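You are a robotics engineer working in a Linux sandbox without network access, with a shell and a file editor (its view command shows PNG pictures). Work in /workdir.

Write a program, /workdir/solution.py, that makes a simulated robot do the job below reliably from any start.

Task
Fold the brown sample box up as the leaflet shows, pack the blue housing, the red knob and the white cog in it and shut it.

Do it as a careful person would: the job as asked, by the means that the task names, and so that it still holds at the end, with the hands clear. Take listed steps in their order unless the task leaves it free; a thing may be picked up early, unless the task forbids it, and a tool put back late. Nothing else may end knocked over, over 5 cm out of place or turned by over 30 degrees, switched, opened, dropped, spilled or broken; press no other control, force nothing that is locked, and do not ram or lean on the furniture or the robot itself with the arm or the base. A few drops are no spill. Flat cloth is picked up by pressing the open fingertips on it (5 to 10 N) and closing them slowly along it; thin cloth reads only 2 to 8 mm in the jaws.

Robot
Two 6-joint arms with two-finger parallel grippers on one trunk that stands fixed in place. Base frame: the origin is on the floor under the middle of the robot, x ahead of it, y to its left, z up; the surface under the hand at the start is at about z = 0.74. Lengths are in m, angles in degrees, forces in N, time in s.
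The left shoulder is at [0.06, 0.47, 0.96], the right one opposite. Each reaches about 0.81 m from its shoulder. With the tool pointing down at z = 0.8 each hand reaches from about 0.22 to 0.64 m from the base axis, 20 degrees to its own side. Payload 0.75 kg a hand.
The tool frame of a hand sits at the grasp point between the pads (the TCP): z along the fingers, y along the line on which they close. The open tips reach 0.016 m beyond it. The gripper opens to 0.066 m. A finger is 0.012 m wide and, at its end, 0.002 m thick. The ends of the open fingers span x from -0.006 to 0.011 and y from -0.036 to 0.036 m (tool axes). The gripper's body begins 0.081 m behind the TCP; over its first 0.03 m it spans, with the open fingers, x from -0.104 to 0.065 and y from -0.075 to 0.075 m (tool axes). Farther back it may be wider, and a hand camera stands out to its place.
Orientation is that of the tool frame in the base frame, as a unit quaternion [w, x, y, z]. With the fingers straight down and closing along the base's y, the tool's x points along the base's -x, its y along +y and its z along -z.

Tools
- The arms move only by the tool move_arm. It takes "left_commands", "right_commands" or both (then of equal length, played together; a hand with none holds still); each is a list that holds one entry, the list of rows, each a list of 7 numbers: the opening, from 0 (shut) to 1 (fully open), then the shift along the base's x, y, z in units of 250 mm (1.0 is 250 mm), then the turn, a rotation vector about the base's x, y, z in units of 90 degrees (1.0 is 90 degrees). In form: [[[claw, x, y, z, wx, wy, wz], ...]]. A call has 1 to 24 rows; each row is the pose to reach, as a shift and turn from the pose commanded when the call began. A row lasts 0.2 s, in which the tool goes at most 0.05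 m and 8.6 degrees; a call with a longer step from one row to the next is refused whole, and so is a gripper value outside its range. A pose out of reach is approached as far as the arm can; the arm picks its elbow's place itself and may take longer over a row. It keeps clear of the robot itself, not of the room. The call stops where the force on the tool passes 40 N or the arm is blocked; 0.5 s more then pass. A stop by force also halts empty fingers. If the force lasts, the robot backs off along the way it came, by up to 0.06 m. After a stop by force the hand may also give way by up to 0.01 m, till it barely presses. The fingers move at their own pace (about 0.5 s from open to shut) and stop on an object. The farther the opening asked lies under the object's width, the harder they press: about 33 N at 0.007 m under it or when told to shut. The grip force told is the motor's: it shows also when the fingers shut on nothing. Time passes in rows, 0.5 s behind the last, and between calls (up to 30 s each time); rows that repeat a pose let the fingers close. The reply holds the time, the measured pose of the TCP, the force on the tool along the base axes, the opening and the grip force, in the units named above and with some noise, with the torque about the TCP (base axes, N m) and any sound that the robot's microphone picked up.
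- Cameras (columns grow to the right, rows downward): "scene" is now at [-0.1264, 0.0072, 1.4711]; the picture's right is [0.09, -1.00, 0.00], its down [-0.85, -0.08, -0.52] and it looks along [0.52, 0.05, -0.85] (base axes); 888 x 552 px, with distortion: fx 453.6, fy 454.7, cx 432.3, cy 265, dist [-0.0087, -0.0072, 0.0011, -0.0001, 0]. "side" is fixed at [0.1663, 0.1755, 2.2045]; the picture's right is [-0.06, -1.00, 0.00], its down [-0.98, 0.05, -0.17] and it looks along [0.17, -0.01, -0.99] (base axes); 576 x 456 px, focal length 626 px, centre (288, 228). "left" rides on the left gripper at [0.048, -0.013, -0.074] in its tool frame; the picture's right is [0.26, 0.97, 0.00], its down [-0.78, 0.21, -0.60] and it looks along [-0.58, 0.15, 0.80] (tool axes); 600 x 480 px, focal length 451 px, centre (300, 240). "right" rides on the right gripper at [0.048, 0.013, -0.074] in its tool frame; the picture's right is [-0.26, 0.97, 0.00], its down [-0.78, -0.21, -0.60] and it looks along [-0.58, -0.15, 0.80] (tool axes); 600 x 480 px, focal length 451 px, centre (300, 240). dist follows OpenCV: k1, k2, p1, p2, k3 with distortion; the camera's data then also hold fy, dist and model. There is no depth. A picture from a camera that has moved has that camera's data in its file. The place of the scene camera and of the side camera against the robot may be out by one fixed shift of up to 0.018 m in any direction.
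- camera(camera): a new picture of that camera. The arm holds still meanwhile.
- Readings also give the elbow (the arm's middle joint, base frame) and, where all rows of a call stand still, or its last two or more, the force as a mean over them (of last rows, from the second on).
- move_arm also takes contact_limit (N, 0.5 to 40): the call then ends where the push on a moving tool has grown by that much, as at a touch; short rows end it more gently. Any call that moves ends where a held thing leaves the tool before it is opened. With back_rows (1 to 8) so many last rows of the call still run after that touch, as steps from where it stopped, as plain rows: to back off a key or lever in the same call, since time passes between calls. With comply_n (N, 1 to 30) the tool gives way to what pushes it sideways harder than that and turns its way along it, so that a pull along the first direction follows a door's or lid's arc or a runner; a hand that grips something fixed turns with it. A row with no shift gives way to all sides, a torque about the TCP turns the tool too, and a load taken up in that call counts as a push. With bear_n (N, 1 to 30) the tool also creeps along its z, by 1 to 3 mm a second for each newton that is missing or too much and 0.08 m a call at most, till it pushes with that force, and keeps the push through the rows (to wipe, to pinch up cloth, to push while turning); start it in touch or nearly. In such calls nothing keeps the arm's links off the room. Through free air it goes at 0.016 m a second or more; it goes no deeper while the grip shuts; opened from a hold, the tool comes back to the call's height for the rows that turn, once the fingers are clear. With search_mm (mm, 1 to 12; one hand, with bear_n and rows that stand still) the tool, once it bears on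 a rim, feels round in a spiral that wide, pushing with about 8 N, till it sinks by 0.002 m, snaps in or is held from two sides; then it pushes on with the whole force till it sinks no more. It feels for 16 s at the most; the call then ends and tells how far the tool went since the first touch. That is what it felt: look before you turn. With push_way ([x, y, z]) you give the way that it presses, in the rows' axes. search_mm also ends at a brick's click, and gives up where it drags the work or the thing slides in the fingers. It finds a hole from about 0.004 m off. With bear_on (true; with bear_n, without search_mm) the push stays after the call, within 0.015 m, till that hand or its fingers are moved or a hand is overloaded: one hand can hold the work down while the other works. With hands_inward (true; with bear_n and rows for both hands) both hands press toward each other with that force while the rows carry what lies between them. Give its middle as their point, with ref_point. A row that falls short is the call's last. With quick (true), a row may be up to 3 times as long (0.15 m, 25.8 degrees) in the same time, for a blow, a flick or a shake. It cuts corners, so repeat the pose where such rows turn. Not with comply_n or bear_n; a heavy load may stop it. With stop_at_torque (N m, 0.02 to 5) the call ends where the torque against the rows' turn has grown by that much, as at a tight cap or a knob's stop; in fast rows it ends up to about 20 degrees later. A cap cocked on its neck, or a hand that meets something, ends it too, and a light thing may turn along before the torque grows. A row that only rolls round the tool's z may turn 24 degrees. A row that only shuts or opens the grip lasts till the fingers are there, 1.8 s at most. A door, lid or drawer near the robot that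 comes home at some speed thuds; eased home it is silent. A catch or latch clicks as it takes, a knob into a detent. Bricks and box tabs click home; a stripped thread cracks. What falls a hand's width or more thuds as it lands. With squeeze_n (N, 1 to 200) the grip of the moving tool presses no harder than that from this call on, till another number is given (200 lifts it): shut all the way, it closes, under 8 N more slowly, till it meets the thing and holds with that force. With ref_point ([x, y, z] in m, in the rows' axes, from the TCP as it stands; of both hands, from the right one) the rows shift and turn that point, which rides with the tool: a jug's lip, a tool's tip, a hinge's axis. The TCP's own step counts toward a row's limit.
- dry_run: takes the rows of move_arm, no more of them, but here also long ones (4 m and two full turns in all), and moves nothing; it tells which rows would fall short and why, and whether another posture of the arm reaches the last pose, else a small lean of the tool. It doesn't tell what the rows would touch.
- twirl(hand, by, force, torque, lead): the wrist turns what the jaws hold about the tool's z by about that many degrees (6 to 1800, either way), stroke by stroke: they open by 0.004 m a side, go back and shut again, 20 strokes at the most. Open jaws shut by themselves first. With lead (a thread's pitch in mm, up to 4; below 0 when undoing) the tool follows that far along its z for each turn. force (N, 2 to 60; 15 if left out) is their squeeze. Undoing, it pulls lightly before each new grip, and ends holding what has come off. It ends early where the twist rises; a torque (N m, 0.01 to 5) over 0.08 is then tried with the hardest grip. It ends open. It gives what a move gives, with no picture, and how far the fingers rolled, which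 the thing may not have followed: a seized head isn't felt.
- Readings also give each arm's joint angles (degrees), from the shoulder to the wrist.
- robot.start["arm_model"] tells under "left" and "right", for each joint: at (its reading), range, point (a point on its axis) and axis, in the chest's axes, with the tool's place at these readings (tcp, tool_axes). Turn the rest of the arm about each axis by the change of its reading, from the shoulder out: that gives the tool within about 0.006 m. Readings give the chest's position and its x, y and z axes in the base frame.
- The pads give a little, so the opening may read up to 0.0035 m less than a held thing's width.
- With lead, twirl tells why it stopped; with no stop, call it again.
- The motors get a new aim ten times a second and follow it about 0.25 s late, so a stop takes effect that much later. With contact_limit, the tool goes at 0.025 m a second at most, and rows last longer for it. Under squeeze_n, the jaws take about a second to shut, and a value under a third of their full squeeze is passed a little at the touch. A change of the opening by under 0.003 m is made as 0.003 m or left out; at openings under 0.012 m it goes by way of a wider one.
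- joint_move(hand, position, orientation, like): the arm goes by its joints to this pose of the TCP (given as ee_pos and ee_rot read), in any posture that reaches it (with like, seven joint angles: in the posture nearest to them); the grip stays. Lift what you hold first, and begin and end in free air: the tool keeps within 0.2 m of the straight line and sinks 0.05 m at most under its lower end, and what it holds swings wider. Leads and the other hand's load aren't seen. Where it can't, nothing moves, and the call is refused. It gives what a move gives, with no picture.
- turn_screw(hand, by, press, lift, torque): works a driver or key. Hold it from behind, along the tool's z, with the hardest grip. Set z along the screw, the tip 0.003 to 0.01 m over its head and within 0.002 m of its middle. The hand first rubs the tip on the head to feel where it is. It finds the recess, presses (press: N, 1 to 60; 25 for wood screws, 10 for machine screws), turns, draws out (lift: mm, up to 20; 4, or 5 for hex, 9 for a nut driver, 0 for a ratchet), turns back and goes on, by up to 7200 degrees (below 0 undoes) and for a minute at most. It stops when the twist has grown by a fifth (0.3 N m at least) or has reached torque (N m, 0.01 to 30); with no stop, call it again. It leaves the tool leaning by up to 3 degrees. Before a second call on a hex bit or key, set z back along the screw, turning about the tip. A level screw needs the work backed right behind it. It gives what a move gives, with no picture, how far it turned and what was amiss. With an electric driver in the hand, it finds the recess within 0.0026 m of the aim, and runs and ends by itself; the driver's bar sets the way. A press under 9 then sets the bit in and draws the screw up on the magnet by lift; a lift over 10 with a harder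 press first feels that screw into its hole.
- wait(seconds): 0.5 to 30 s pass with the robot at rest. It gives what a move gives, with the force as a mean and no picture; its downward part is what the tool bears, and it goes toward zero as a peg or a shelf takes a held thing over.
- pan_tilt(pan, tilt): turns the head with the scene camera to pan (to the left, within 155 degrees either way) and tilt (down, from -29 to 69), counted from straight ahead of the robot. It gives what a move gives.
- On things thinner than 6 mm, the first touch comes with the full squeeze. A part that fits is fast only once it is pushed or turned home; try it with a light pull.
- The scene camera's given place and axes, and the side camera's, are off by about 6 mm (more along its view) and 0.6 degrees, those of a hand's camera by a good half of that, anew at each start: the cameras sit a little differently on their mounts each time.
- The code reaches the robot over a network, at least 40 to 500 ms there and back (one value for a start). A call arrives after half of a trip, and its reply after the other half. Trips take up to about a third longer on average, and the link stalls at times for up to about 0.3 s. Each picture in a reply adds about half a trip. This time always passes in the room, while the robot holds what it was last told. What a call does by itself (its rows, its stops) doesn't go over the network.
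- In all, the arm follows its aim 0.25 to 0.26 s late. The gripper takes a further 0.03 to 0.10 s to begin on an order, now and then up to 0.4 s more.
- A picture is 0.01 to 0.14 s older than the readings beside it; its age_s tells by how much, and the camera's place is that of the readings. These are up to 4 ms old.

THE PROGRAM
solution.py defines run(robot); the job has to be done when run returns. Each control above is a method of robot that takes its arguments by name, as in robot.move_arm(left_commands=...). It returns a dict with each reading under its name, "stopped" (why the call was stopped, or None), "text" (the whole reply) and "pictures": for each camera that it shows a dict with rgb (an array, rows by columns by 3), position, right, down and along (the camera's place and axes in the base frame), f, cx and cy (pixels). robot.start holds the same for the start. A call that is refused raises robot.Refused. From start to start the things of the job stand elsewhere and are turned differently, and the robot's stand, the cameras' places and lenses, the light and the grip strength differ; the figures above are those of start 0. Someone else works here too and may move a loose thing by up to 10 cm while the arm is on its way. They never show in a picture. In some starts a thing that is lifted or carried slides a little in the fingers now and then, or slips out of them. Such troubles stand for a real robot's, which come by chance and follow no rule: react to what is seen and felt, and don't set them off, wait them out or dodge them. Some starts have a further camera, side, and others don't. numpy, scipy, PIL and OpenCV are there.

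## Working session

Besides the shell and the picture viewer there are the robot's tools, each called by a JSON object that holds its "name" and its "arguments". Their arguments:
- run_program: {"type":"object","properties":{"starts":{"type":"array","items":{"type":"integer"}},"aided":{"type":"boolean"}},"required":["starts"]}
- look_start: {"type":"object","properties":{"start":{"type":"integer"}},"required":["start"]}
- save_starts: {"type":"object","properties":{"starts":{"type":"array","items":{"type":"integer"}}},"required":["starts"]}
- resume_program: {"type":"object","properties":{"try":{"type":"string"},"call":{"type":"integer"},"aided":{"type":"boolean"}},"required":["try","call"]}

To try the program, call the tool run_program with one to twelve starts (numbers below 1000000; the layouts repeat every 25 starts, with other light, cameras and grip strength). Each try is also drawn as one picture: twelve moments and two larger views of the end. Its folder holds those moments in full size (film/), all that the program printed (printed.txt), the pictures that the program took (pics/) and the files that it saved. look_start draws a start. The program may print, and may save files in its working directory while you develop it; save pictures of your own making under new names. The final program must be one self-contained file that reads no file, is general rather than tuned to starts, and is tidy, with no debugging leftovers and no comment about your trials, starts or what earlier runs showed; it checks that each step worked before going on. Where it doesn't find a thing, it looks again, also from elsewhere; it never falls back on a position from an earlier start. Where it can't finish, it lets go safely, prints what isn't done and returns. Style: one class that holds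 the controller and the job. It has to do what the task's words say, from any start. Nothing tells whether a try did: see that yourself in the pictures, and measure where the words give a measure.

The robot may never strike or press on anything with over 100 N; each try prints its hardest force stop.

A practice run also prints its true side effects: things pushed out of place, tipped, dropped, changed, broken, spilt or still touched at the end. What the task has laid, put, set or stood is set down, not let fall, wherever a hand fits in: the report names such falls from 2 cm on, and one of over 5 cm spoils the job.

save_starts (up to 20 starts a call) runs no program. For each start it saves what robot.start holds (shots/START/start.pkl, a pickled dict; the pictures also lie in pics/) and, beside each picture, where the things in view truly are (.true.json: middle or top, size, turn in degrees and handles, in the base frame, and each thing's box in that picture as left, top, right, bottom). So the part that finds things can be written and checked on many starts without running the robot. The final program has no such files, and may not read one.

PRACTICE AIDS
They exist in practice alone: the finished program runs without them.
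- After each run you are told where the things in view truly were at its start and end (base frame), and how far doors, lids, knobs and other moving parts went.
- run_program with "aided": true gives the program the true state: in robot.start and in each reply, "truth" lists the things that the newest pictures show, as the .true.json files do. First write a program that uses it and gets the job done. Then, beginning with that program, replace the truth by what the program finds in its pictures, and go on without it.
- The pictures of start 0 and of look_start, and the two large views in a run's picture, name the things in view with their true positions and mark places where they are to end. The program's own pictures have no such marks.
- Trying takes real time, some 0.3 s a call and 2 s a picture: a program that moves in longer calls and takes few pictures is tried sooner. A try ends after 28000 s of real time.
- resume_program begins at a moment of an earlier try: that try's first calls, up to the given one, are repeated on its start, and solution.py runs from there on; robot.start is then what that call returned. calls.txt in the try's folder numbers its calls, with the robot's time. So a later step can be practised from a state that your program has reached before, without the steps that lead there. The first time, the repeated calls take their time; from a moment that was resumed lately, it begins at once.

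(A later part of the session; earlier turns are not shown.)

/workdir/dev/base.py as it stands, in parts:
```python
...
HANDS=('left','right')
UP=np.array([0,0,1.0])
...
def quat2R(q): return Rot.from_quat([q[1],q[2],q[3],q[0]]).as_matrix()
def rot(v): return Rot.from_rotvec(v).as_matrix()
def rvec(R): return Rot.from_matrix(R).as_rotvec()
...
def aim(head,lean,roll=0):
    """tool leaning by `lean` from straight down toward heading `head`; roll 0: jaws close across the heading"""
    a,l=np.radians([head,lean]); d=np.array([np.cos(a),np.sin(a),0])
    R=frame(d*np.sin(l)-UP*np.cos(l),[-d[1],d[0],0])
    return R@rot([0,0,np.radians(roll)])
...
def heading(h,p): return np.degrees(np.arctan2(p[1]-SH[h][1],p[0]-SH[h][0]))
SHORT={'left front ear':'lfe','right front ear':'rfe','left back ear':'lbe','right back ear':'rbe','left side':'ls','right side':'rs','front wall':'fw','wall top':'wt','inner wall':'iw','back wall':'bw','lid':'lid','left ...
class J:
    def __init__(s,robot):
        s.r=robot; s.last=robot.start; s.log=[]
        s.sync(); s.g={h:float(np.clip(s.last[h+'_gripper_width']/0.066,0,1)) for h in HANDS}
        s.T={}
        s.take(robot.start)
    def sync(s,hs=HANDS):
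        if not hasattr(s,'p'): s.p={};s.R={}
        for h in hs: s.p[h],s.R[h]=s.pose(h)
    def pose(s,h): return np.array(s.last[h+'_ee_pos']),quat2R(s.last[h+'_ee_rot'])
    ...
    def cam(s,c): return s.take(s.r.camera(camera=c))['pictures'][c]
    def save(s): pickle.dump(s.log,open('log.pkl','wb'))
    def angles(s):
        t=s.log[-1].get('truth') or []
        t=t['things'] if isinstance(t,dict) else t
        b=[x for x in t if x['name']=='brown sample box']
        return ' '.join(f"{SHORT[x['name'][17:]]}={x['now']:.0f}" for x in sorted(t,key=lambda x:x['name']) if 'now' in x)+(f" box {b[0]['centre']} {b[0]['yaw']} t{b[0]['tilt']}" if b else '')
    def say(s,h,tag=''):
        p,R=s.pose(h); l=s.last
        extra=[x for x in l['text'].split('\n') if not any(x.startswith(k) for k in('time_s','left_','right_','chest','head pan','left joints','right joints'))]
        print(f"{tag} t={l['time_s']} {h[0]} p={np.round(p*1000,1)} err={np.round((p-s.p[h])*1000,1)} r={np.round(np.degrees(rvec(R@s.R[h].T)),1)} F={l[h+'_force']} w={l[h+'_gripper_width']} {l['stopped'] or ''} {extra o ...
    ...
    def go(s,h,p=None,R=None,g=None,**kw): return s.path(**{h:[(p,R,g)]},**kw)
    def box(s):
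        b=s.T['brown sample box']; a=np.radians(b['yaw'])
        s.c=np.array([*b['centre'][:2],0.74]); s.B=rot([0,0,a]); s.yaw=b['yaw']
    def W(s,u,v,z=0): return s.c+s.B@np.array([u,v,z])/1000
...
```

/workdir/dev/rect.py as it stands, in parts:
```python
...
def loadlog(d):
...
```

View /workdir/v/m1.png

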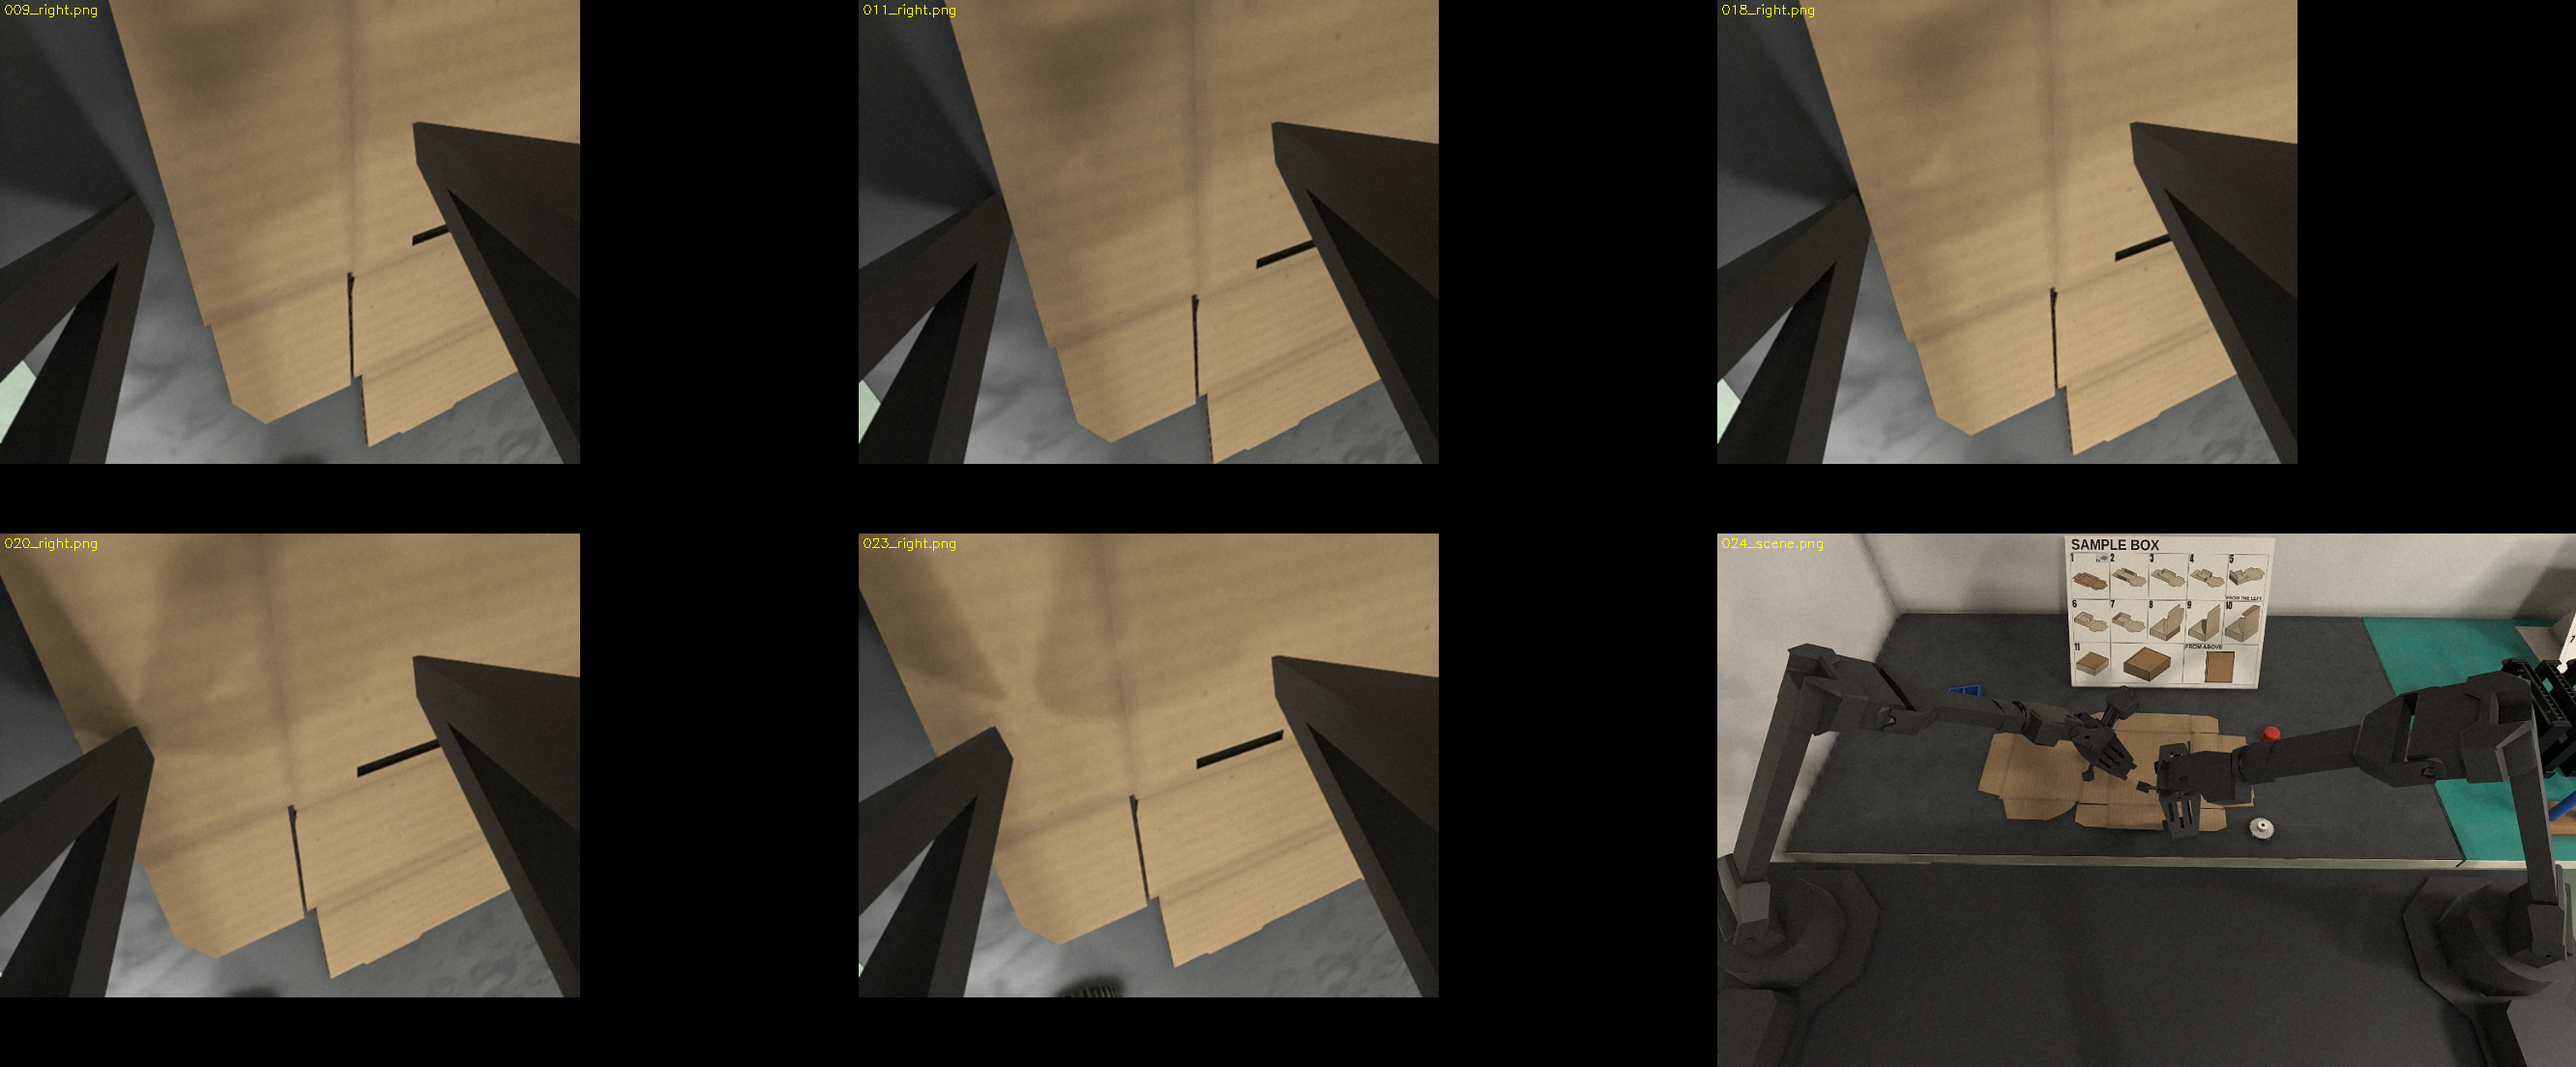

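```bash
cd /workdir/dev; cat > kin.py <<'E'
import numpy as np
from base import rot,rvec,quat2R
USED=[0,1,3,4,5,6]
class Arm:
    def __init__(s,m,chest):
        s.at=np.radians(m['at'])[USED]; s.pt=np.array(m['point'])[USED]+chest; s.ax=np.array(m['axis'])[USED]; s.ax/=np.linalg.norm(s.ax,axis=1)[:,None]
        s.tcp=np.array(m['tcp'])+chest; u,_,vt=np.linalg.svd(np.array(m['tool_axes']).T); s.R=u@vt; s.lim=np.radians(m['range'])[USED]
    def fk(s,q):
        R=np.eye(3);t=np.zeros(3);A=[];P=[]
        for i in range(6):
            a=R@s.ax[i]; p=R@s.pt[i]+t; A.append(a);P.append(p); Q=rot(a*(q[i]-s.at[i])); R=Q@R; t=Q@(t-p)+p
        p=R@s.tcp+t; A=np.array(A);P=np.array(P)
        return p,R@s.R,np.vstack([np.cross(A,p-P).T,A.T]),P
    def ik(s,p,R,q):
        q=q.copy()
        for i in range(60):
            a,B,J,_=s.fk(q); e=np.r_[p-a,rvec(R@B.T)]
            if np.abs(e).max()<1e-6: break
            d=np.linalg.solve(J.T@J+1e-6*np.eye(6),J.T@e); q+=d*min(1,.3/np.abs(d).max())
        return q
if __name__=='__main__':
    from rect import loadlog
    np.set_printoptions(suppress=True,linewidth=200,precision=2)
    D=[]
    for d in('004_start4','005_start4'):
        L=loadlog('../runs/'+d)
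        for h in('left','right'):
            A=Arm(L[0]['arm_model'][h],np.array([0,0,.96])); prev=None
            for l in L[1:]:
                if l['cams']: continue
                q=np.radians(l[h+'_joint angles'])[USED]
                pm,Rm=np.array(l[h+'_ee_pos']),quat2R(l[h+'_ee_rot'])
                if prev is not None and np.allclose(prev,l['cmd'][0][h]): continue
                prev=l['cmd'][0][h]
                if abs(q[4])<.3: continue
                qm=A.ik(pm,Rm,q); qc=A.ik(l['cmd'][0][h],l['cmd'][1][h],q); p,R,J,_=A.fk(q)
                tau=J.T@np.r_[l[h+'_force'],l[h+'_moment']]
                D.append(np.r_[np.degrees(qm-qc),tau])
                if d[:3]=='005' or h=='right': print(h[0],np.degrees(qm-qc),tau,np.linalg.norm(p-pm).round(4))
    D=np.array(D)
    for i in range(6): print(i,np.polyfit(np.radians(D[:,i]),D[:,6+i],1),np.corrcoef(D[:,i],D[:,6+i])[0,1])
E
python3 kin.py
```

```text
r [-0.    0.06 -0.08 -0.    0.03 -0.  ] [-0.18 -0.2  -0.94 -0.05 -0.47 -0.03] 0.0002
r [-0.01 -0.75  1.53  0.66 -0.18 -0.05] [0.42 0.51 3.45 0.21 2.71 0.01] 0.0007
r [ 0.05 -0.91  0.88  0.58 -0.19 -0.15] [-0.02 -1.93 -1.49  0.06 -0.2   0.01] 0.0007
r [ 0.27 -0.83  1.19 -1.   -1.12  0.71] [-0.82 -0.16  2.73 -0.04  1.77  0.08] 0.0006
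r [ 0.11  0.65 -0.72 -0.52  0.26 -0.01] [ 0.29  1.1  -3.12 -0.06 -1.82 -0.08] 0.0006
r [ 0.18  0.04 -1.14 -0.25  0.63 -0.29] [-0.13  0.38 -3.05  0.1  -2.13  0.11] 0.0004
r [ 0.29 -1.81  1.53 -0.88 -0.09  0.29] [-0.1   0.28  3.16  0.04  1.93  0.03] 0.0005
r [ 0.31 -1.38  0.92 -1.02 -0.03  0.38] [0.08 0.41 3.02 0.06 1.85 0.02] 0.0008
r [ 0.29 -1.51  1.02 -1.03 -0.25  0.38] [-0.34 -0.89  1.16  0.04  0.99  0.07] 0.0004
r [ 0.28 -1.48  1.18 -1.06 -0.45  0.4 ] [ 0.26 -0.09  2.53  0.14  1.6   0.08] 0.0003
r [ 0.28 -1.92  1.01 -1.16 -0.1   0.69] [ 0.06 -1.81  2.16 -0.06  1.72 -0.05] 0.0005
r [ 0.25 -2.51  1.12 -0.75 -0.34  0.28] [ 0.83 -5.64  0.16  0.01  1.24 -0.08] 0.0006
r [ 0.22 -3.04  0.94 -0.63 -0.07  0.21] [-0.04 -8.65 -0.07 -0.12  1.66 -0.1 ] 0.0005
r [ 0.2  -3.77  1.   -0.61 -0.45  0.18] [ -0.05 -11.41  -1.48  -0.06   1.26  -0.05] 0.001
r [-0.12 -3.32  0.16 -1.06 -0.47  0.6 ] [ -0.64 -12.66  -5.15  -0.04  -0.59   0.06] 0.0007
r [-0.55 -3.1  -0.17 -0.74 -0.91  0.07] [ -1.09 -11.65  -7.35  -0.13  -2.15   0.04] 0.0008
r [-1.25 -2.71 -0.87 -1.16 -1.28  0.43] [-2.01 -9.1  -8.63 -0.25 -3.48  0.06] 0.0003
r [-1.71 -2.96 -0.46 -1.47 -1.47  0.42] [-2.65 -9.56 -9.1  -0.34 -3.43  0.06] 0.0001
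r [ 0.23  1.01 -0.14 -0.47 -0.22 -0.04] [-0.17  3.3   1.67 -0.13  0.12 -0.07] 0.0003
r [ 0.61 -0.62 -2.28 -0.18  1.31 -0.09] [ 0.25 -0.12 -2.1   0.3  -1.4   0.03] 0.0007
l [-0.48 -0.62  0.64  2.06  0.5  -2.1 ] [ 0.17 -1.51  0.03 -0.07  0.42 -0.08] 0.0004
r [-0.    0.06 -0.08 -0.    0.03 -0.  ] [ 0.06 -0.42 -0.71  0.12 -0.16 -0.01] 0.0002
r [ 0.11 -0.26  0.62 -0.62  1.18  0.62] [-0.49  0.18  2.74  0.5   1.83  0.13] 0.0004
r [ 0.15 -1.05  0.    0.97  2.29 -1.78] [-0.12 -3.67  0.3   0.13  1.39 -0.03] 0.0004
r [ 2.41 -0.83  0.7  -0.45  1.79  0.77] [ 1.43 -2.32  2.35  0.76  1.9  -0.02] 0.0005
r [ 2.25 -0.29  0.5  -0.19  1.5   0.8 ] [ 1.2   0.25  3.42  0.81  1.5  -0.04] 0.0005
r [ 2.15  0.22  0.29 -0.15  1.43  1.  ] [1.07 1.38 3.26 0.8  1.12 0.02] 0.0006
r [ 2.09  0.99  0.06 -0.07  1.58  0.87] [1.83 2.03 2.16 0.84 0.18 0.02] 0.0004
r [ 0.33  1.15  0.33 -0.56  1.66  0.96] [ 0.13  1.99  0.31  0.29 -0.63  0.1 ] 0.0004
r [ 0.54  1.15  0.78 -0.9   1.22  0.92] [ 0.31  3.04  1.27  0.26 -0.37 -0.06] 0.0005
0 [43.45 -0.17] 0.8062487381725189
1 [189.58   0.78] 0.8978009761126678
2 [176.41  -1.31] 0.6833021012574503
3 [4.41 0.11] 0.2275503240689256
4 [39.88 -0.02] 0.3097158193141339
5 [1.4 0. ] 0.2932261489710494
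```

```bash
cd /workdir/dev; python3 - <<'E'
k=open('kin.py').read()
k=k[k.index('USED'):k.index("if __name__")]
b=open('base.py').read()
b=b.replace("class J:",k+"KP=np.array([43,265,227,12,37,10.4])\nclass J:")
b=b.replace("        s.T={}\n","        s.T={}; s.arm={h:Arm(robot.start['arm_model'][h],np.array(robot.start['chest position'])) for h in HANDS} if 'arm_model' in robot.start else None\n")
b+='''    def q(s,h): return np.radians(s.last[h+'_joint angles'])[USED]
    def lean(s,h,p,R,F,at=(0,0,.016)):
        A=s.arm[h]; q=A.ik(p,R,s.q(h)); _,_,J,_=A.fk(q); F=np.array(F,float)
        a,B,_,_=A.fk(q+J.T@np.r_[F,np.cross(R@np.array(at),F)]/KP)
        return a,B
def tipto(p,R,y=0,x=0.0025): return np.array(p)-R@np.array([x,y,0.016])
np.set_printoptions(suppress=True,linewidth=200)
'''
open('base.py','w').write(b)
E
cat > e2.py <<'E'
def run(robot):
    j=J(robot); j.box(); robot.pan_tilt(pan=0,tilt=55)
    CL=np.array([.009,.001,-.006]); CR=np.array([-.0025,-.005,-.003])
    j.cam('scene')
    p=j.W(0,50,3); R=aim(heading('left',p),30)
    j.go('left',tipto(p,R)-CL+UP*.04,R,0)
    j.go('left',*j.lean('left',tipto(p,R)-CL,R,[0,0,-18]),step=.008,hold=2); j.say('left','press')
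    U=j.B[:,0]
    for lean,N in((25,8),(45,8),(10,8),(25,14)):
        R=aim(-2,lean,90)
        e=j.W(-144.5-8,-30,0); y=0.034 if R[2,1]<0 else -0.034
        q=tipto(e,R,y)-CR
        j.go('right',q+UP*.03,R,1)
        j.go('right',q-UP*.009,R,step=.008,hold=2); j.say('right','down')
        q[2]=j.pose('right')[0][2]
        j.go('right',*j.lean('right',q+U*.01,R,U*N-UP*3,(0,y,.016)),step=.01,hold=2); j.say('right','in'); print(j.angles())
        q=j.pose('right')[0]
        j.go('right',*j.lean('right',q+UP*.015+U*.002,R,U*N+UP*5,(0,y,.016)),step=.01,hold=0); j.say('right','up'); print(j.angles())
        if j.T['brown sample box left side']['now']>5: break
        j.go('right',q+UP*.04,R)
    j.cam('right')
    j.save()
E
cat base.py e2.py > ../solution.py
```

```text
(no output)
```

{"name": "run_program", "arguments": {"starts": [4], "aided": true}}

```text
start 4: the program ran to its end; ended at 38 s after 25 calls; force stops 0; side effects: sample box is still touched; picture: runs/006_start4/film.png
truly, at the start (base frame, m): brown sample box middle [0.435, -0.02, 0.741], turned -2.0 degrees; blue housing middle [0.62, 0.39, 0.75], turned 100.0 degrees; brown sample box inside top [0.435, -0.019, 0.743], turned -2.0 degrees; red knob middle [0.516, -0.27, 0.75], turned -91.0 degrees; white cog middle [0.295, -0.218, 0.75], turned -129.0 degrees; brown sample box left back ear middle [0.321, 0.091, 0.741], turned to 0.0 degrees (shut 90.0, open 0.0); brown sample box left lid wing middle [0.335, 0.198, 0.741], turned to 0.0 degrees (shut 90.0, open 0.0); brown sample box back wall middle [0.438, 0.088, 0.741], turned to -0.0 degrees (shut 90.0, open 0.0); brown sample box left side middle [0.317, -0.016, 0.741], turned to 0.0 degrees (shut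 90.0, open 0.0); brown sample box lid middle [0.442, 0.191, 0.741], turned to 0.0 degrees (shut 90.0, open 0.0); brown sample box left front ear middle [0.313, -0.124, 0.741], turned to -0.0 degrees (shut 90.0, open 0.0); brown sample box front wall middle [0.431, -0.129, 0.741], turned to -0.0 degrees (shut 90.0, open 0.0); brown sample box wall top middle [0.43, -0.158, 0.741], turned to -0.0 degrees (shut 90.0, open 0.0); brown sample box inner wall middle [0.429, -0.188, 0.741], turned to -0.0 degrees (shut 90.0, open 0.0); brown sample box lid flap middle [0.446, 0.289, 0.741], turned to 0.0 degrees (shut 90.0, open 0.0); brown sample box right back ear middle [0.556, 0.083, 0.741], turned to 0.0 degrees (shut 90.0, open 0.0)
truly, at the end (base frame, m): brown sample box middle [0.437, -0.023, 0.741], turned -2.0 degrees; blue housing middle [0.62, 0.39, 0.75], turned 100.0 degrees; brown sample box inside top [0.437, -0.021, 0.743], turned -2.0 degrees; red knob middle [0.516, -0.27, 0.75], turned -91.0 degrees; white cog middle [0.295, -0.218, 0.75], turned -129.0 degrees; brown sample box back wall middle [0.441, 0.085, 0.741], turned to 0.0 degrees (shut 90.0, open 0.0); brown sample box left back ear middle [0.323, 0.089, 0.742], turned to 0.0 degrees (shut 90.0, open 0.0); brown sample box left side middle [0.319, -0.019, 0.742], turned to 0.0 degrees (shut 90.0, open 0.0); brown sample box left front ear middle [0.315, -0.126, 0.742], turned to -0.0 degrees (shut 90.0, open 0.0); brown sample box front wall middle [0.433, -0.131, 0.742], turned to -0.0 degrees (shut 90.0, open 0.0); brown sample box lid middle [0.445, 0.188, 0.742], turned to -0.0 degrees (shut 90.0, open 0.0); brown sample box right back ear middle [0.559, 0.08, 0.742], turned to 0.0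 degrees (shut 90.0, open 0.0); brown sample box wall top middle [0.432, -0.161, 0.742], turned to -0.0 degrees (shut 90.0, open 0.0); brown sample box right side middle [0.555, -0.027, 0.742], turned to 0.0 degrees (shut 90.0, open 0.0); brown sample box left lid wing middle [0.337, 0.195, 0.742], turned to 0.0 degrees (shut 90.0, open 0.0); brown sample box inner wall middle [0.431, -0.19, 0.742], turned to 0.0 degrees (shut 90.0, open 0.0)
truly, parts that move: brown sample box left back ear turns from 90 (shut) to 0 (open) degrees: 0 at the start, 0 to 0 on the way, 0 at the end; brown sample box left lid wing turns from 90 (shut) to 0 (open) degrees: 0 at the start, 0 to 0 on the way, 0 at the end; brown sample box back wall turns from 90 (shut) to 0 (open) degrees: -0 at the start, -0 to -0 on the way, 0 at the end; brown sample box left side turns from 90 (shut) to 0 (open) degrees: 0 at the start, 0 to 0 on the way, 0 at the end; brown sample box lid turns from 90 (shut) to 0 (open) degrees: 0 at the start, 0 to 0 on the way, -0 at the end; brown sample box left front ear turns from 90 (shut) to 0 (open) degrees: -0 at the start, -0 to -0 on the way, -0 at the end; brown sample box front wall turns from 90 (shut) to 0 (open) degrees: -0 at the start, -0 to -0 on the way, -0 at the end; brown sample box wall top turns from 90 (shut) to 0 (open) degrees: -0 at the start, -0 to -0 on the way, -0 at the end
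shoulder); short by 0.006 m and 3.0 degrees)']
bw=0 fw=-0 iw=-0 lbe=0 lfe=-0 lw=0 ls=0 lid=-0 rbe=0 rs=0 wt=-0 box [0.436, -0.022, 0.741] -2.0 t0
STOP t=20.4 r p=[338.2 -54.8 840.5] err=[  2.8  -1.  -38.8] r=[-0.9 18.6  0.6] F=[1.8, 2.3, -5.5] w=0.0661  ['right hand out of reach, approached as far as the arm can: row 1 (row 1: joint 6 at its end (1 is at the shoulder); short by 0.011 m and 6.0 degrees)']
down t=23.8 r p=[314.8 -40.1 770.3] err=[ 0.2  3.1 14.6] r=[ 1.1 -0.7 -0.1] F=[0.5, 0.7, 3.6] w=0.0661  
in t=26.3 r p=[370.1 -70.2 778. ] err=[-3.8 -0.8  4.9] r=[ 0.5  0.  -0. ] F=[-3.4, -5.5, -0.8] w=0.0661  
bw=0 fw=-0 iw=-0 lbe=0 lfe=-0 lw=0 ls=0 lid=-0 rbe=0 rs=0 wt=-0 box [0.437, -0.023, 0.741] -2.0 t0
up t=28.4 r p=[415.3 -96.8 802.8] err=[-6.1 -2.  -3.7] r=[-0.5  0.5 -0.1] F=[0.2, 0.4, -7.4] w=0.0661  
bw=0 fw=-0 iw=-0 lbe=0 lfe=-0 ls=0 lid=-0 rbe=0 rfe=-0 rs=0 wt=-0 box [0.437, -0.023, 0.741] -2.0 t0
STOP t=30.8 r p=[316.5 -44.3 810.1] err=[ 8.5 -1.3  8.2] r=[-0.3  3.2  0.8] F=[3.6, 12.4, -4.7] w=0.0661  ['right hand out of reach, approached as far as the arm can: row 2 (row 2: joint 6 at its end (1 is at the shoulder); short by 0.013 m and 3.0 degrees)']
STOP t=31.9 r p=[318.8 -43.6 810.4] err=[10.8 -0.6 47.5] r=[0.3 2.8 0.8] F=[2.6, 8.0, -1.2] w=0.0661  ['right hand out of reach, approached as far as the arm can: row 2 (row 2: joint 6 at its end (1 is at the shoulder); short by 0.009 m and 1.0 degrees)']
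down t=31.9 r p=[318.8 -43.6 810.4] err=[0. 0. 0.] r=[0. 0. 0.] F=[2.6, 8.0, -1.2] w=0.0661  ['right hand out of reach, approached as far as the arm can: row 2 (row 2: joint 6 at its end (1 is at the shoulder); short by 0.009 m and 1.0 degrees)']
STOP t=33.8 r p=[360.7 -65.1 816.9] err=[-38.4  20.3  -6.2] r=[1.5 6.  2. ] F=[-3.6, -6.4, 0.1] w=0.0661  ['right hand out of reach, approached as far as the arm can: row 6 (row 6: joint 6 at its end (1 is at the shoulder); short by 0.008 m and 2.0 degrees)']
in t=33.8 r p=[360.7 -65.1 816.9] err=[0. 0. 0.] r=[0. 0. 0.] F=[-3.6, -6.4, 0.1] w=0.0661  ['right hand out of reach, approached as far as the arm can: row 6 (row 6: joint 6 at its end (1 is at the shoulder); short by 0.008 m and 2.0 degrees)']
bw=0 fw=-0 iw=0 lbe=0 lfe=-0 lw=0 ls=0 lid=-0 rbe=0 rs=0 wt=-0 box [0.437, -0.023, 0.741] -2.0 t0
up t=36.7 r p=[ 442.2 -109.3  846. ] err=[ -2.2  -1.  -12.3] r=[-0.6  1.  -0.3] F=[1.1, 1.7, -5.9] w=0.0661  
bw=0 fw=-0 iw=0 lbe=0 lfe=-0 ls=0 lid=-0 rbe=0 rfe=-0 rs=0 wt=-0 box [0.437, -0.023, 0.741] -2.0 t0
```

```bash
cd /workdir/; head -12 runs/006_start4/printed.txt | cut -c1-260
```

```text
press t=7.0 l p=[413.4  47.2 761.6] err=[ 7.1 -7.7 31.8] r=[-2.9 -1.3 -0.1] F=[-10.8, 13.0, 34.9] w=0.0  
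STOP t=10.1 r p=[310.5 -51.9 811.7] err=[ 2.5 -8.9  9.8] r=[-2.4  1.3  3.5] F=[-4.0, -9.3, 1.9] w=0.0661  ['right hand out of reach, approached as far as the arm can: row 12 (row 12: joint 6 at its end (1 is at the shoulder); short by 0.011 m and 5.0 degrees)'
STOP t=11.2 r p=[310.3 -49.5 807.7] err=[ 2.3 -6.5 44.8] r=[-2.5  1.6  3.3] F=[-3.4, -10.2, 2.7] w=0.0661  ['right hand out of reach, approached as far as the arm can: row 2 (row 2: joint 6 at its end (1 is at the shoulder); short by 0.009 m and 1.0 degrees)']
down t=11.2 r p=[310.3 -49.5 807.7] err=[0. 0. 0.] r=[0. 0. 0.] F=[-3.4, -10.2, 2.7] w=0.0661  ['right hand out of reach, approached as far as the arm can: row 2 (row 2: joint 6 at its end (1 is at the shoulder); short by 0.009 m and 1.0 degrees)']
STOP t=12.6 r p=[328.8 -55.  809.5] err=[-35.3  11.7  -3.1] r=[-0.5  4.5  3.6] F=[-4.0, -8.5, 2.8] w=0.0661  ['right hand out of reach, approached as far as the arm can: row 3 (row 3: joint 6 at its end (1 is at the shoulder); short by 0.006 m and 2.0 degrees)
in t=12.6 r p=[328.8 -55.  809.5] err=[0. 0. 0.] r=[0. 0. 0.] F=[-4.0, -8.5, 2.8] w=0.0661  ['right hand out of reach, approached as far as the arm can: row 3 (row 3: joint 6 at its end (1 is at the shoulder); short by 0.006 m and 2.0 degrees)']
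bw=0 fw=-0 iw=-0 lbe=0 lfe=-0 lw=0 ls=0 lid=-0 rbe=0 rs=0 wt=-0 box [0.436, -0.021, 0.741] -2.0 t0
up t=14.7 r p=[382.  -75.8 827.9] err=[  0.3  -1.1 -13.9] r=[-1.5  1.8  0.2] F=[0.5, 1.4, -6.2] w=0.0661  
bw=0 fw=-0 iw=-0 lbe=0 lfe=-0 lw=0 ls=0 lid=-0 rbe=0 rs=0 wt=-0 box [0.436, -0.022, 0.741] -2.0 t0
STOP t=16.7 r p=[334.7 -53.9 838.9] err=[ 38.  -11.3  30.5] r=[-0.1 20.1 -0.1] F=[2.6, 5.0, -3.8] w=0.0661  ['right hand out of reach, approached as far as the arm can: row 1 (row 1: joint 6 at its end (1 is at the shoulder); short by 0.017 m and 6.0 degrees)'
STOP t=17.6 r p=[335.4 -53.8 839.3] err=[ 38.7 -11.2  69.9] r=[-0.3 19.5  0.1] F=[1.9, 4.0, -3.5] w=0.0661  ['right hand out of reach, approached as far as the arm can: row 1 (row 1: joint 6 at its end (1 is at the shoulder); short by 0.007 m and 2.0 degrees)'
down t=17.6 r p=[335.4 -53.8 839.3] err=[0. 0. 0.] r=[0. 0. 0.] F=[1.9, 4.0, -3.5] w=0.0661  ['right hand out of reach, approached as far as the arm can: row 1 (row 1: joint 6 at its end (1 is at the shoulder); short by 0.007 m and 2.0 degrees)']
```

```bash
cd /workdir/dev; sed -i 's/aim(-2,lean,90)/aim(-2,lean,-90)/; s/\[0,0,-18\]/[0,0,-12]/' e2.py; sed -i 's/or \x27\x27} {extra or \x27\x27}")/or \x27\x27} {str(extra)[:150] if extra else \x27\x27}")/' base.py; cat base.py e2.py > ../solution.py
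```

```text
(no output)
```

{"name": "run_program", "arguments": {"starts": [4], "aided": true}}

```text
start 4: the program ran to its end; ended at 45 s after 25 calls; force stops 0; side effects: sample box is still touched; picture: runs/007_start4/film.png
truly, at the start (base frame, m): brown sample box middle [0.435, -0.02, 0.741], turned -2.0 degrees; blue housing middle [0.62, 0.39, 0.75], turned 100.0 degrees; brown sample box inside top [0.435, -0.019, 0.743], turned -2.0 degrees; red knob middle [0.516, -0.27, 0.75], turned -91.0 degrees; white cog middle [0.295, -0.218, 0.75], turned -129.0 degrees; brown sample box left back ear middle [0.321, 0.091, 0.741], turned to 0.0 degrees (shut 90.0, open 0.0); brown sample box left lid wing middle [0.335, 0.198, 0.741], turned to 0.0 degrees (shut 90.0, open 0.0); brown sample box back wall middle [0.438, 0.088, 0.741], turned to -0.0 degrees (shut 90.0, open 0.0); brown sample box left side middle [0.317, -0.016, 0.741], turned to 0.0 degrees (shut 90.0, open 0.0); brown sample box lid middle [0.442, 0.191, 0.741], turned to 0.0 degrees (shut 90.0, open 0.0); brown sample box left front ear middle [0.313, -0.124, 0.741], turned to -0.0 degrees (shut 90.0, open 0.0); brown sample box front wall middle [0.431, -0.129, 0.741], turned to -0.0 degrees (shut 90.0, open 0.0); brown sample box wall top middle [0.43, -0.158, 0.741], turned to -0.0 degrees (shut 90.0, open 0.0); brown sample box inner wall middle [0.429, -0.188, 0.741], turned to -0.0 degrees (shut 90.0, open 0.0); brown sample box lid flap middle [0.446, 0.289, 0.741], turned to 0.0 degrees (shut 90.0, open 0.0); brown sample box right back ear middle [0.556, 0.083, 0.741], turned to 0.0 degrees (shut 90.0, open 0.0)
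truly, at the end (base frame, m): brown sample box middle [0.483, -0.004, 0.741], turned 20.0 degrees; blue housing middle [0.62, 0.39, 0.75], turned 100.0 degrees; brown sample box inside top [0.483, -0.002, 0.743], turned 20.0 degrees; red knob middle [0.516, -0.27, 0.75], turned -91.0 degrees; white cog middle [0.295, -0.218, 0.75], turned -129.0 degrees; brown sample box back wall middle [0.447, 0.098, 0.742], turned to 0.0 degrees (shut 90.0, open 0.0); brown sample box left side middle [0.372, -0.043, 0.742], turned to 0.0 degrees (shut 90.0, open 0.0); brown sample box left front ear middle [0.408, -0.145, 0.742], turned to -0.0 degrees (shut 90.0, open 0.0); brown sample box left back ear middle [0.336, 0.058, 0.742], turned to 0.1 degrees (shut 90.0, open 0.0); brown sample box lid middle [0.412, 0.195, 0.742], turned to -0.0 degrees (shut 90.0, open 0.0); brown sample box front wall middle [0.52, -0.106, 0.742], turned to -0.0 degrees (shut 90.0, open 0.0); brown sample box right back ear middle [0.558, 0.137, 0.742], turned to 0.0 degrees (shut 90.0, open 0.0); brown sample box left lid wing middle [0.31, 0.162, 0.742], turned to 0.0 degrees (shut 90.0, open 0.0); brown sample box right side middle [0.595, 0.036, 0.742], turned to 0.0 degrees (shut 90.0, open 0.0); brown sample box wall top middle [0.53, -0.134, 0.742], turned to 0.0 degrees (shut 90.0, open 0.0); brown sample box inner wall middle [0.539, -0.162, 0.742], turned to 0.0 degrees (shut 90.0, open 0.0)
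truly, parts that move: brown sample box left back ear turns from 90 (shut) to 0 (open) degrees: 0 at the start, 0 to 0.1 on the way, 0.1 at the end; brown sample box left lid wing turns from 90 (shut) to 0 (open) degrees: 0 at the start, 0 to 0 on the way, 0 at the end; brown sample box back wall turns from 90 (shut) to 0 (open) degrees: -0 at the start, -0 to -0 on the way, 0 at the end; brown sample box left side turns from 90 (shut) to 0 (open) degrees: 0 at the start, 0 to 1 on the way, 0 at the end; brown sample box lid turns from 90 (shut) to 0 (open) degrees: 0 at the start, 0 to 0 on the way, -0 at the end; brown sample box left front ear turns from 90 (shut) to 0 (open) degrees: -0 at the start, -0 to -0 on the way, -0 at the end; brown sample box front wall turns from 90 (shut) to 0 (open) degrees: -0 at the start, -0 to -0 on the way, -0 at the end; brown sample box wall top turns from 90 (shut) to 0 (open) degrees: -0 at the start, -0 to -0 on the way, 0 at the end
3.5 -3.6 20.9] r=[-1.9 -0.8 -0.3] F=[-11.7, 15.0, 25.0] w=0.0  
down t=12.0 r p=[309.  -40.2 770. ] err=[ 0.8 -2.2  7.1] r=[0.1 0.9 0.3] F=[-2.0, -3.7, 10.0] w=0.0659  
in t=14.5 r p=[335.2 -52.9 771.6] err=[-28.7   8.7  -2.9] r=[-0.1  2.4  2.6] F=[-13.0, -10.1, 3.6] w=0.0661  
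bw=0 fw=0 iw=0 lbe=0 lfe=0 lw=0 ls=0 lid=-0 rbe=0 rs=0 wt=0 box [0.457, -0.017, 0.741] 6.0 t0
up t=16.0 r p=[382.5 -78.6 791.7] err=[ -4.4  -6.5 -11.3] r=[-1.3  2.4  0.2] F=[2.6, 5.6, -7.0] w=0.0661  
bw=0 fw=0 iw=0 lbe=0 lfe=0 lw=0 ls=0 lid=-0 rbe=0 rs=0 wt=0 box [0.464, -0.014, 0.741] 9.0 t0
STOP t=19.4 r p=[298.7 -38.5 810. ] err=[ 1.8 -0.9 40.6] r=[0.5 2.1 0.6] F=[1.0, 1.6, 3.5] w=0.0661  ["right hand out of reach, approached as far as the arm can: row 1 (row 1: the arm would meet the robot's body; short by 0.006 m and 0.0 degrees)"]
down t=19.4 r p=[298.7 -38.5 810. ] err=[0. 0. 0.] r=[0. 0. 0.] F=[1.0, 1.6, 3.5] w=0.0661  ["right hand out of reach, approached as far as the arm can: row 1 (row 1: the arm would meet the robot's body; short by 0.006 m and 0.0 degrees)"]
in t=21.7 r p=[346.8 -62.4 812. ] err=[-1.4 -3.8 -3. ] r=[-0.5  0.1  0. ] F=[-3.3, -9.1, 4.2] w=0.0661  
bw=0 fw=0 iw=0 lbe=0 lfe=0 lw=0 ls=0 lid=-0 rbe=0 rs=0 wt=0 box [0.464, -0.014, 0.741] 9.0 t0
up t=23.8 r p=[393.4 -82.8 834.9] err=[ -0.8  -3.6 -13.7] r=[-1.5  0.5 -0.5] F=[4.8, 10.4, -6.2] w=0.0661  
bw=0 fw=0 iw=0 lbe=0 lfe=0 lw=0 ls=0 lid=-0 rbe=0 rs=0 wt=0 box [0.464, -0.014, 0.741] 9.0 t0
down t=28.8 r p=[313.6 -38.6 762.6] err=[-1.2 -0.4  6.9] r=[-0.3 -0.3  0.2] F=[-4.0, -6.0, 14.1] w=0.0661  
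in t=31.4 r p=[346.8 -49.3 764.8] err=[-28.1  15.4  -0.6] r=[-0.3  0.4  2.6] F=[-11.9, -1.8, 8.6] w=0.0661  
bw=0 fw=0 iw=0 lbe=0 lfe=0 lw=0 ls=0 lid=-0 rbe=0 rs=0 wt=-0 box [0.464, -0.014, 0.741] 9.0 t0
up t=32.9 r p=[392.3 -77.6 778.5] err=[ -9.   -4.8 -14.6] r=[-1.8  1.1  0.8] F=[-0.8, 1.0, -2.3] w=0.0661  
bw=0 fw=0 iw=0 lbe=0 lfe=0 lw=0 ls=1 lid=-0 rbe=0 rs=0 wt=-0 box [0.472, -0.011, 0.741] 13.0 t0
down t=37.2 r p=[305.9 -37.6 770.8] err=[-2.3  0.4  7.9] r=[-0.4 -0.1  0.6] F=[-3.2, -2.5, 14.8] w=0.0659  
in t=40.5 r p=[385.  -77.6 779.4] err=[-13.5   2.5  -3. ] r=[-1.4  0.5  1.8] F=[-7.1, -7.7, 3.7] w=0.0661  
bw=0 fw=-0 iw=0 lbe=0 lfe=-0 lw=0 ls=0 lid=-0 rbe=0 rs=0 wt=0 box [0.483, -0.004, 0.741] 20.0 t0
up t=43.0 r p=[ 455.5 -124.   802.3] err=[ -7.2  -3.7 -16.8] r=[-1.6  1.2 -0.6] F=[2.8, 4.1, -7.0] w=0.0661  
bw=0 fw=-0 iw=0 lbe=0 lfe=-0 lw=0 ls=0 lid=-0 rbe=0 rs=0 wt=0 box [0.483, -0.004, 0.741] 20.0 t0
```

```bash
cd /workdir/dev; cat > e2.py <<'E'
def run(robot):
    j=J(robot); j.box(); robot.pan_tilt(pan=0,tilt=55)
    CL=np.array([.0,.0,-.005]); CR=np.array([0,0,-.003])
    j.go('right',[.25,-.25,.95]);  j.go('left',[.25,.3,.95]); j.cam('scene')
    p=j.W(0,40,3); R=aim(heading('left',p),25)
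    j.go('left',tipto(p,R)-CL+UP*.04,R,1)
    j.go('left',*j.lean('left',tipto(p,R)-CL,R,[0,0,-12]),step=.008,hold=2); j.say('left','press')
    U=j.B[:,1]
    for lean,N in((30,4),(30,8),(10,8),(45,8)):
        j.box()
        R=aim(j.yaw+90,lean,90)
        e=j.W(0,-191-12,0); y=0.034 if R[2,1]<0 else -0.034
        q=tipto(e,R,y)-CR
        j.go('right',q+UP*.03,R,1)
        j.go('right',q-UP*.009,R,step=.008,hold=2); j.say('right','down')
        q[2]=j.pose('right')[0][2]
        j.go('right',*j.lean('right',q+U*.014,R,U*N-UP*2,(0,y,.016)),step=.01,hold=2); j.say('right','in'); print(j.angles())
        j.cam('right')
        q=j.pose('right')[0]
        j.go('right',*j.lean('right',q+UP*.015+U*.002,R,U*N+UP*5,(0,y,.016)),step=.01,hold=0); j.say('right','up'); print(j.angles())
        j.cam('right'); j.cam('scene'); print(j.angles())
        if j.T['brown sample box front wall']['now']>3: break
        j.go('right',q+UP*.04,R)
    j.save()
E
cat base.py e2.py > ../solution.py
```

```text
(no output)
```

{"name": "run_program", "arguments": {"starts": [12], "aided": true}}

```text
start 12: the program ran to its end; ended at 37 s after 38 calls; force stops 1, the hardest at 42 N; side effects: sample box is still touched; picture: runs/008_start12/film.png
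truly, at the start (base frame, m): brown sample box middle [0.396, 0.036, 0.741], turned -33.0 degrees; blue housing middle [0.377, 0.429, 0.75], turned 124.0 degrees; brown sample box inside top [0.397, 0.037, 0.743], turned -33.0 degrees; red knob middle [0.503, -0.283, 0.75], turned 7.0 degrees; white cog middle [0.398, -0.23, 0.75], turned -133.0 degrees; brown sample box inner wall middle [0.305, -0.105, 0.741], turned to -0.0 degrees (shut 90.0, open 0.0); brown sample box wall top middle [0.321, -0.08, 0.741], turned to -0.0 degrees (shut 90.0, open 0.0); brown sample box front wall middle [0.337, -0.055, 0.741], turned to -0.0 degrees (shut 90.0, open 0.0); brown sample box right front ear middle [0.437, -0.119, 0.741], turned to -0.0 degrees (shut 90.0, open 0.0); brown sample box left side middle [0.297, 0.1, 0.741], turned to -0.0 degrees (shut 90.0, open 0.0); brown sample box left front ear middle [0.239, 0.01, 0.741], turned to -0.0 degrees (shut 90.0, open 0.0); brown sample box right side middle [0.495, -0.029, 0.741], turned to 0.0 degrees (shut 90.0, open 0.0); brown sample box left back ear middle [0.356, 0.19, 0.741], turned to 0.0 degrees (shut 90.0, open 0.0); brown sample box back wall middle [0.455, 0.126, 0.741], turned to -0.0 degrees (shut 90.0, open 0.0); brown sample box left lid wing middle [0.423, 0.274, 0.741], turned to 0.0 degrees (shut 90.0, open 0.0); brown sample box right back ear middle [0.554, 0.062, 0.741], turned to 0.0 degrees (shut 90.0, open 0.0)
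truly, at the end (base frame, m): brown sample box middle [0.398, 0.034, 0.741], turned -33.0 degrees; blue housing middle [0.377, 0.429, 0.75], turned 124.0 degrees; brown sample box inside top [0.399, 0.035, 0.743], turned -33.0 degrees; red knob middle [0.503, -0.283, 0.75], turned 7.0 degrees; white cog middle [0.398, -0.23, 0.75], turned -133.0 degrees; brown sample box inner wall middle [0.307, -0.107, 0.742], turned to 0.0 degrees (shut 90.0, open 0.0); brown sample box back wall middle [0.457, 0.125, 0.742], turned to 0.0 degrees (shut 90.0, open 0.0); brown sample box wall top middle [0.323, -0.082, 0.742], turned to 0.0 degrees (shut 90.0, open 0.0); brown sample box front wall middle [0.339, -0.057, 0.742], turned to -0.0 degrees (shut 90.0, open 0.0); brown sample box left side middle [0.299, 0.098, 0.742], turned to 0.0 degrees (shut 90.0, open 0.0); brown sample box left back ear middle [0.358, 0.188, 0.742], turned to 0.0 degrees (shut 90.0, open 0.0); brown sample box right side middle [0.497, -0.03, 0.742], turned to 0.0 degrees (shut 90.0, open 0.0); brown sample box left front ear middle [0.241, 0.008, 0.742], turned to -0.0 degrees (shut 90.0, open 0.0); brown sample box right back ear middle [0.556, 0.06, 0.742], turned to 0.0 degrees (shut 90.0, open 0.0); brown sample box right front ear middle [0.438, -0.121, 0.742], turned to -0.0 degrees (shut 90.0, open 0.0); brown sample box lid middle [0.513, 0.211, 0.742], turned to -0.0 degrees (shut 90.0, open 0.0)
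truly, parts that move: brown sample box inner wall turns from 90 (shut) to 0 (open) degrees: -0 at the start, -0 to -0 on the way, 0 at the end; brown sample box wall top turns from 90 (shut) to 0 (open) degrees: -0 at the start, -0 to -0 on the way, 0 at the end; brown sample box front wall turns from 90 (shut) to 0 (open) degrees: -0 at the start, -0 to -0 on the way, -0 at the end; brown sample box right front ear turns from 90 (shut) to 0 (open) degrees: -0 at the start, -0 to -0 on the way, -0 at the end; brown sample box left side turns from 90 (shut) to 0 (open) degrees: -0 at the start, -0 to -0 on the way, 0 at the end; brown sample box left front ear turns from 90 (shut) to 0 (open) degrees: -0 at the start, -0 to -0 on the way, -0 at the end; brown sample box right side turns from 90 (shut) to 0 (open) degrees: 0 at the start, 0 to 0 on the way, 0 at the end; brown sample box left back ear turns from 90 (shut) to 0 (open) degrees: 0 at the start, 0 to 0 on the way, 0 at the end
-0 rs=0 wt=0 box [0.398, 0.034, 0.741] -33.0 t0
bw=0 fw=-0 iw=0 lbe=0 lfe=-0 ls=0 lid=-0 rbe=0 rfe=-0 rs=0 wt=0 box [0.398, 0.034, 0.741] -33.0 t0
STOP t=32.8 r p=[ 298.7 -123.3  801. ] err=[ 2.2  3.6 -7.4] r=[-12.3   7.6   0.1] F=[4.5, 7.9, -5.8] w=0.0659  ["right hand out of reach, approached as far as the arm can: row 4 (row 4: the arm can't take that pose from this posture; short by 0.003 m and 6.0 de
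STOP t=33.6 r p=[ 299.5 -123.6  801. ] err=[ 3.   3.3 31.6] r=[-11.7   7.1  -0.4] F=[5.1, 7.2, -6.2] w=0.0659  ["right hand out of reach, approached as far as the arm can: row 1 (row 1: the arm can't take that pose from this posture; short by 0.007 m and 3.0 de
down t=33.6 r p=[ 299.5 -123.6  801. ] err=[0. 0. 0.] r=[0. 0. 0.] F=[5.1, 7.2, -6.2] w=0.0659  ["right hand out of reach, approached as far as the arm can: row 1 (row 1: the arm can't take that pose from this posture; short by 0.007 m and 3.0 de
STOP t=34.5 r p=[ 299.5 -123.4  801.1] err=[ -9.5 -17.3  -9.3] r=[-14.    8.5  -0.5] F=[3.7, 6.7, -5.0] w=0.0659  ["right hand out of reach, approached as far as the arm can: row 1 (row 1: the arm can't take that pose from this posture; short by 0.008 m and 5.0 de
in t=34.5 r p=[ 299.5 -123.4  801.1] err=[0. 0. 0.] r=[0. 0. 0.] F=[3.7, 6.7, -5.0] w=0.0659  ["right hand out of reach, approached as far as the arm can: row 1 (row 1: the arm can't take that pose from this posture; short by 0.008 m and 5.0 de
bw=0 fw=-0 iw=0 lbe=0 lfe=-0 ls=0 lid=-0 rbe=0 rfe=-0 rs=0 wt=0 box [0.398, 0.034, 0.741] -33.0 t0
STOP t=35.6 r p=[ 300.  -122.9  801.8] err=[ -9.5 -16.7 -34.2] r=[-15.6   9.7  -0.8] F=[5.9, 8.8, -7.0] w=0.0659  ["right hand out of reach, approached as far as the arm can: row 1 (row 1: the arm can't take that pose from this posture; short by 0.007 m and 3.0 de
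up t=35.6 r p=[ 300.  -122.9  801.8] err=[0. 0. 0.] r=[0. 0. 0.] F=[5.9, 8.8, -7.0] w=0.0659  ["right hand out of reach, approached as far as the arm can: row 1 (row 1: the arm can't take that pose from this posture; short by 0.007 m and 3.0 de
bw=0 fw=-0 iw=0 lbe=0 lfe=-0 ls=0 lid=-0 rbe=0 rfe=-0 rs=0 wt=0 box [0.398, 0.034, 0.741] -33.0 t0
bw=0 fw=-0 iw=0 lbe=0 lfe=-0 ls=0 lid=-0 rbe=0 rfe=-0 rs=0 wt=0 box [0.398, 0.034, 0.741] -33.0 t0
STOP t=36.7 r p=[ 299.8 -123.1  801.9] err=[  0.3   0.3 -39.2] r=[-11.3   7.   -0.7] F=[5.1, 8.3, -6.4] w=0.0659  ["right hand out of reach, approached as far as the arm can: row 1 (row 1: the arm can't take that pose from this posture; short by 0.02 m and 7.0 deg
```

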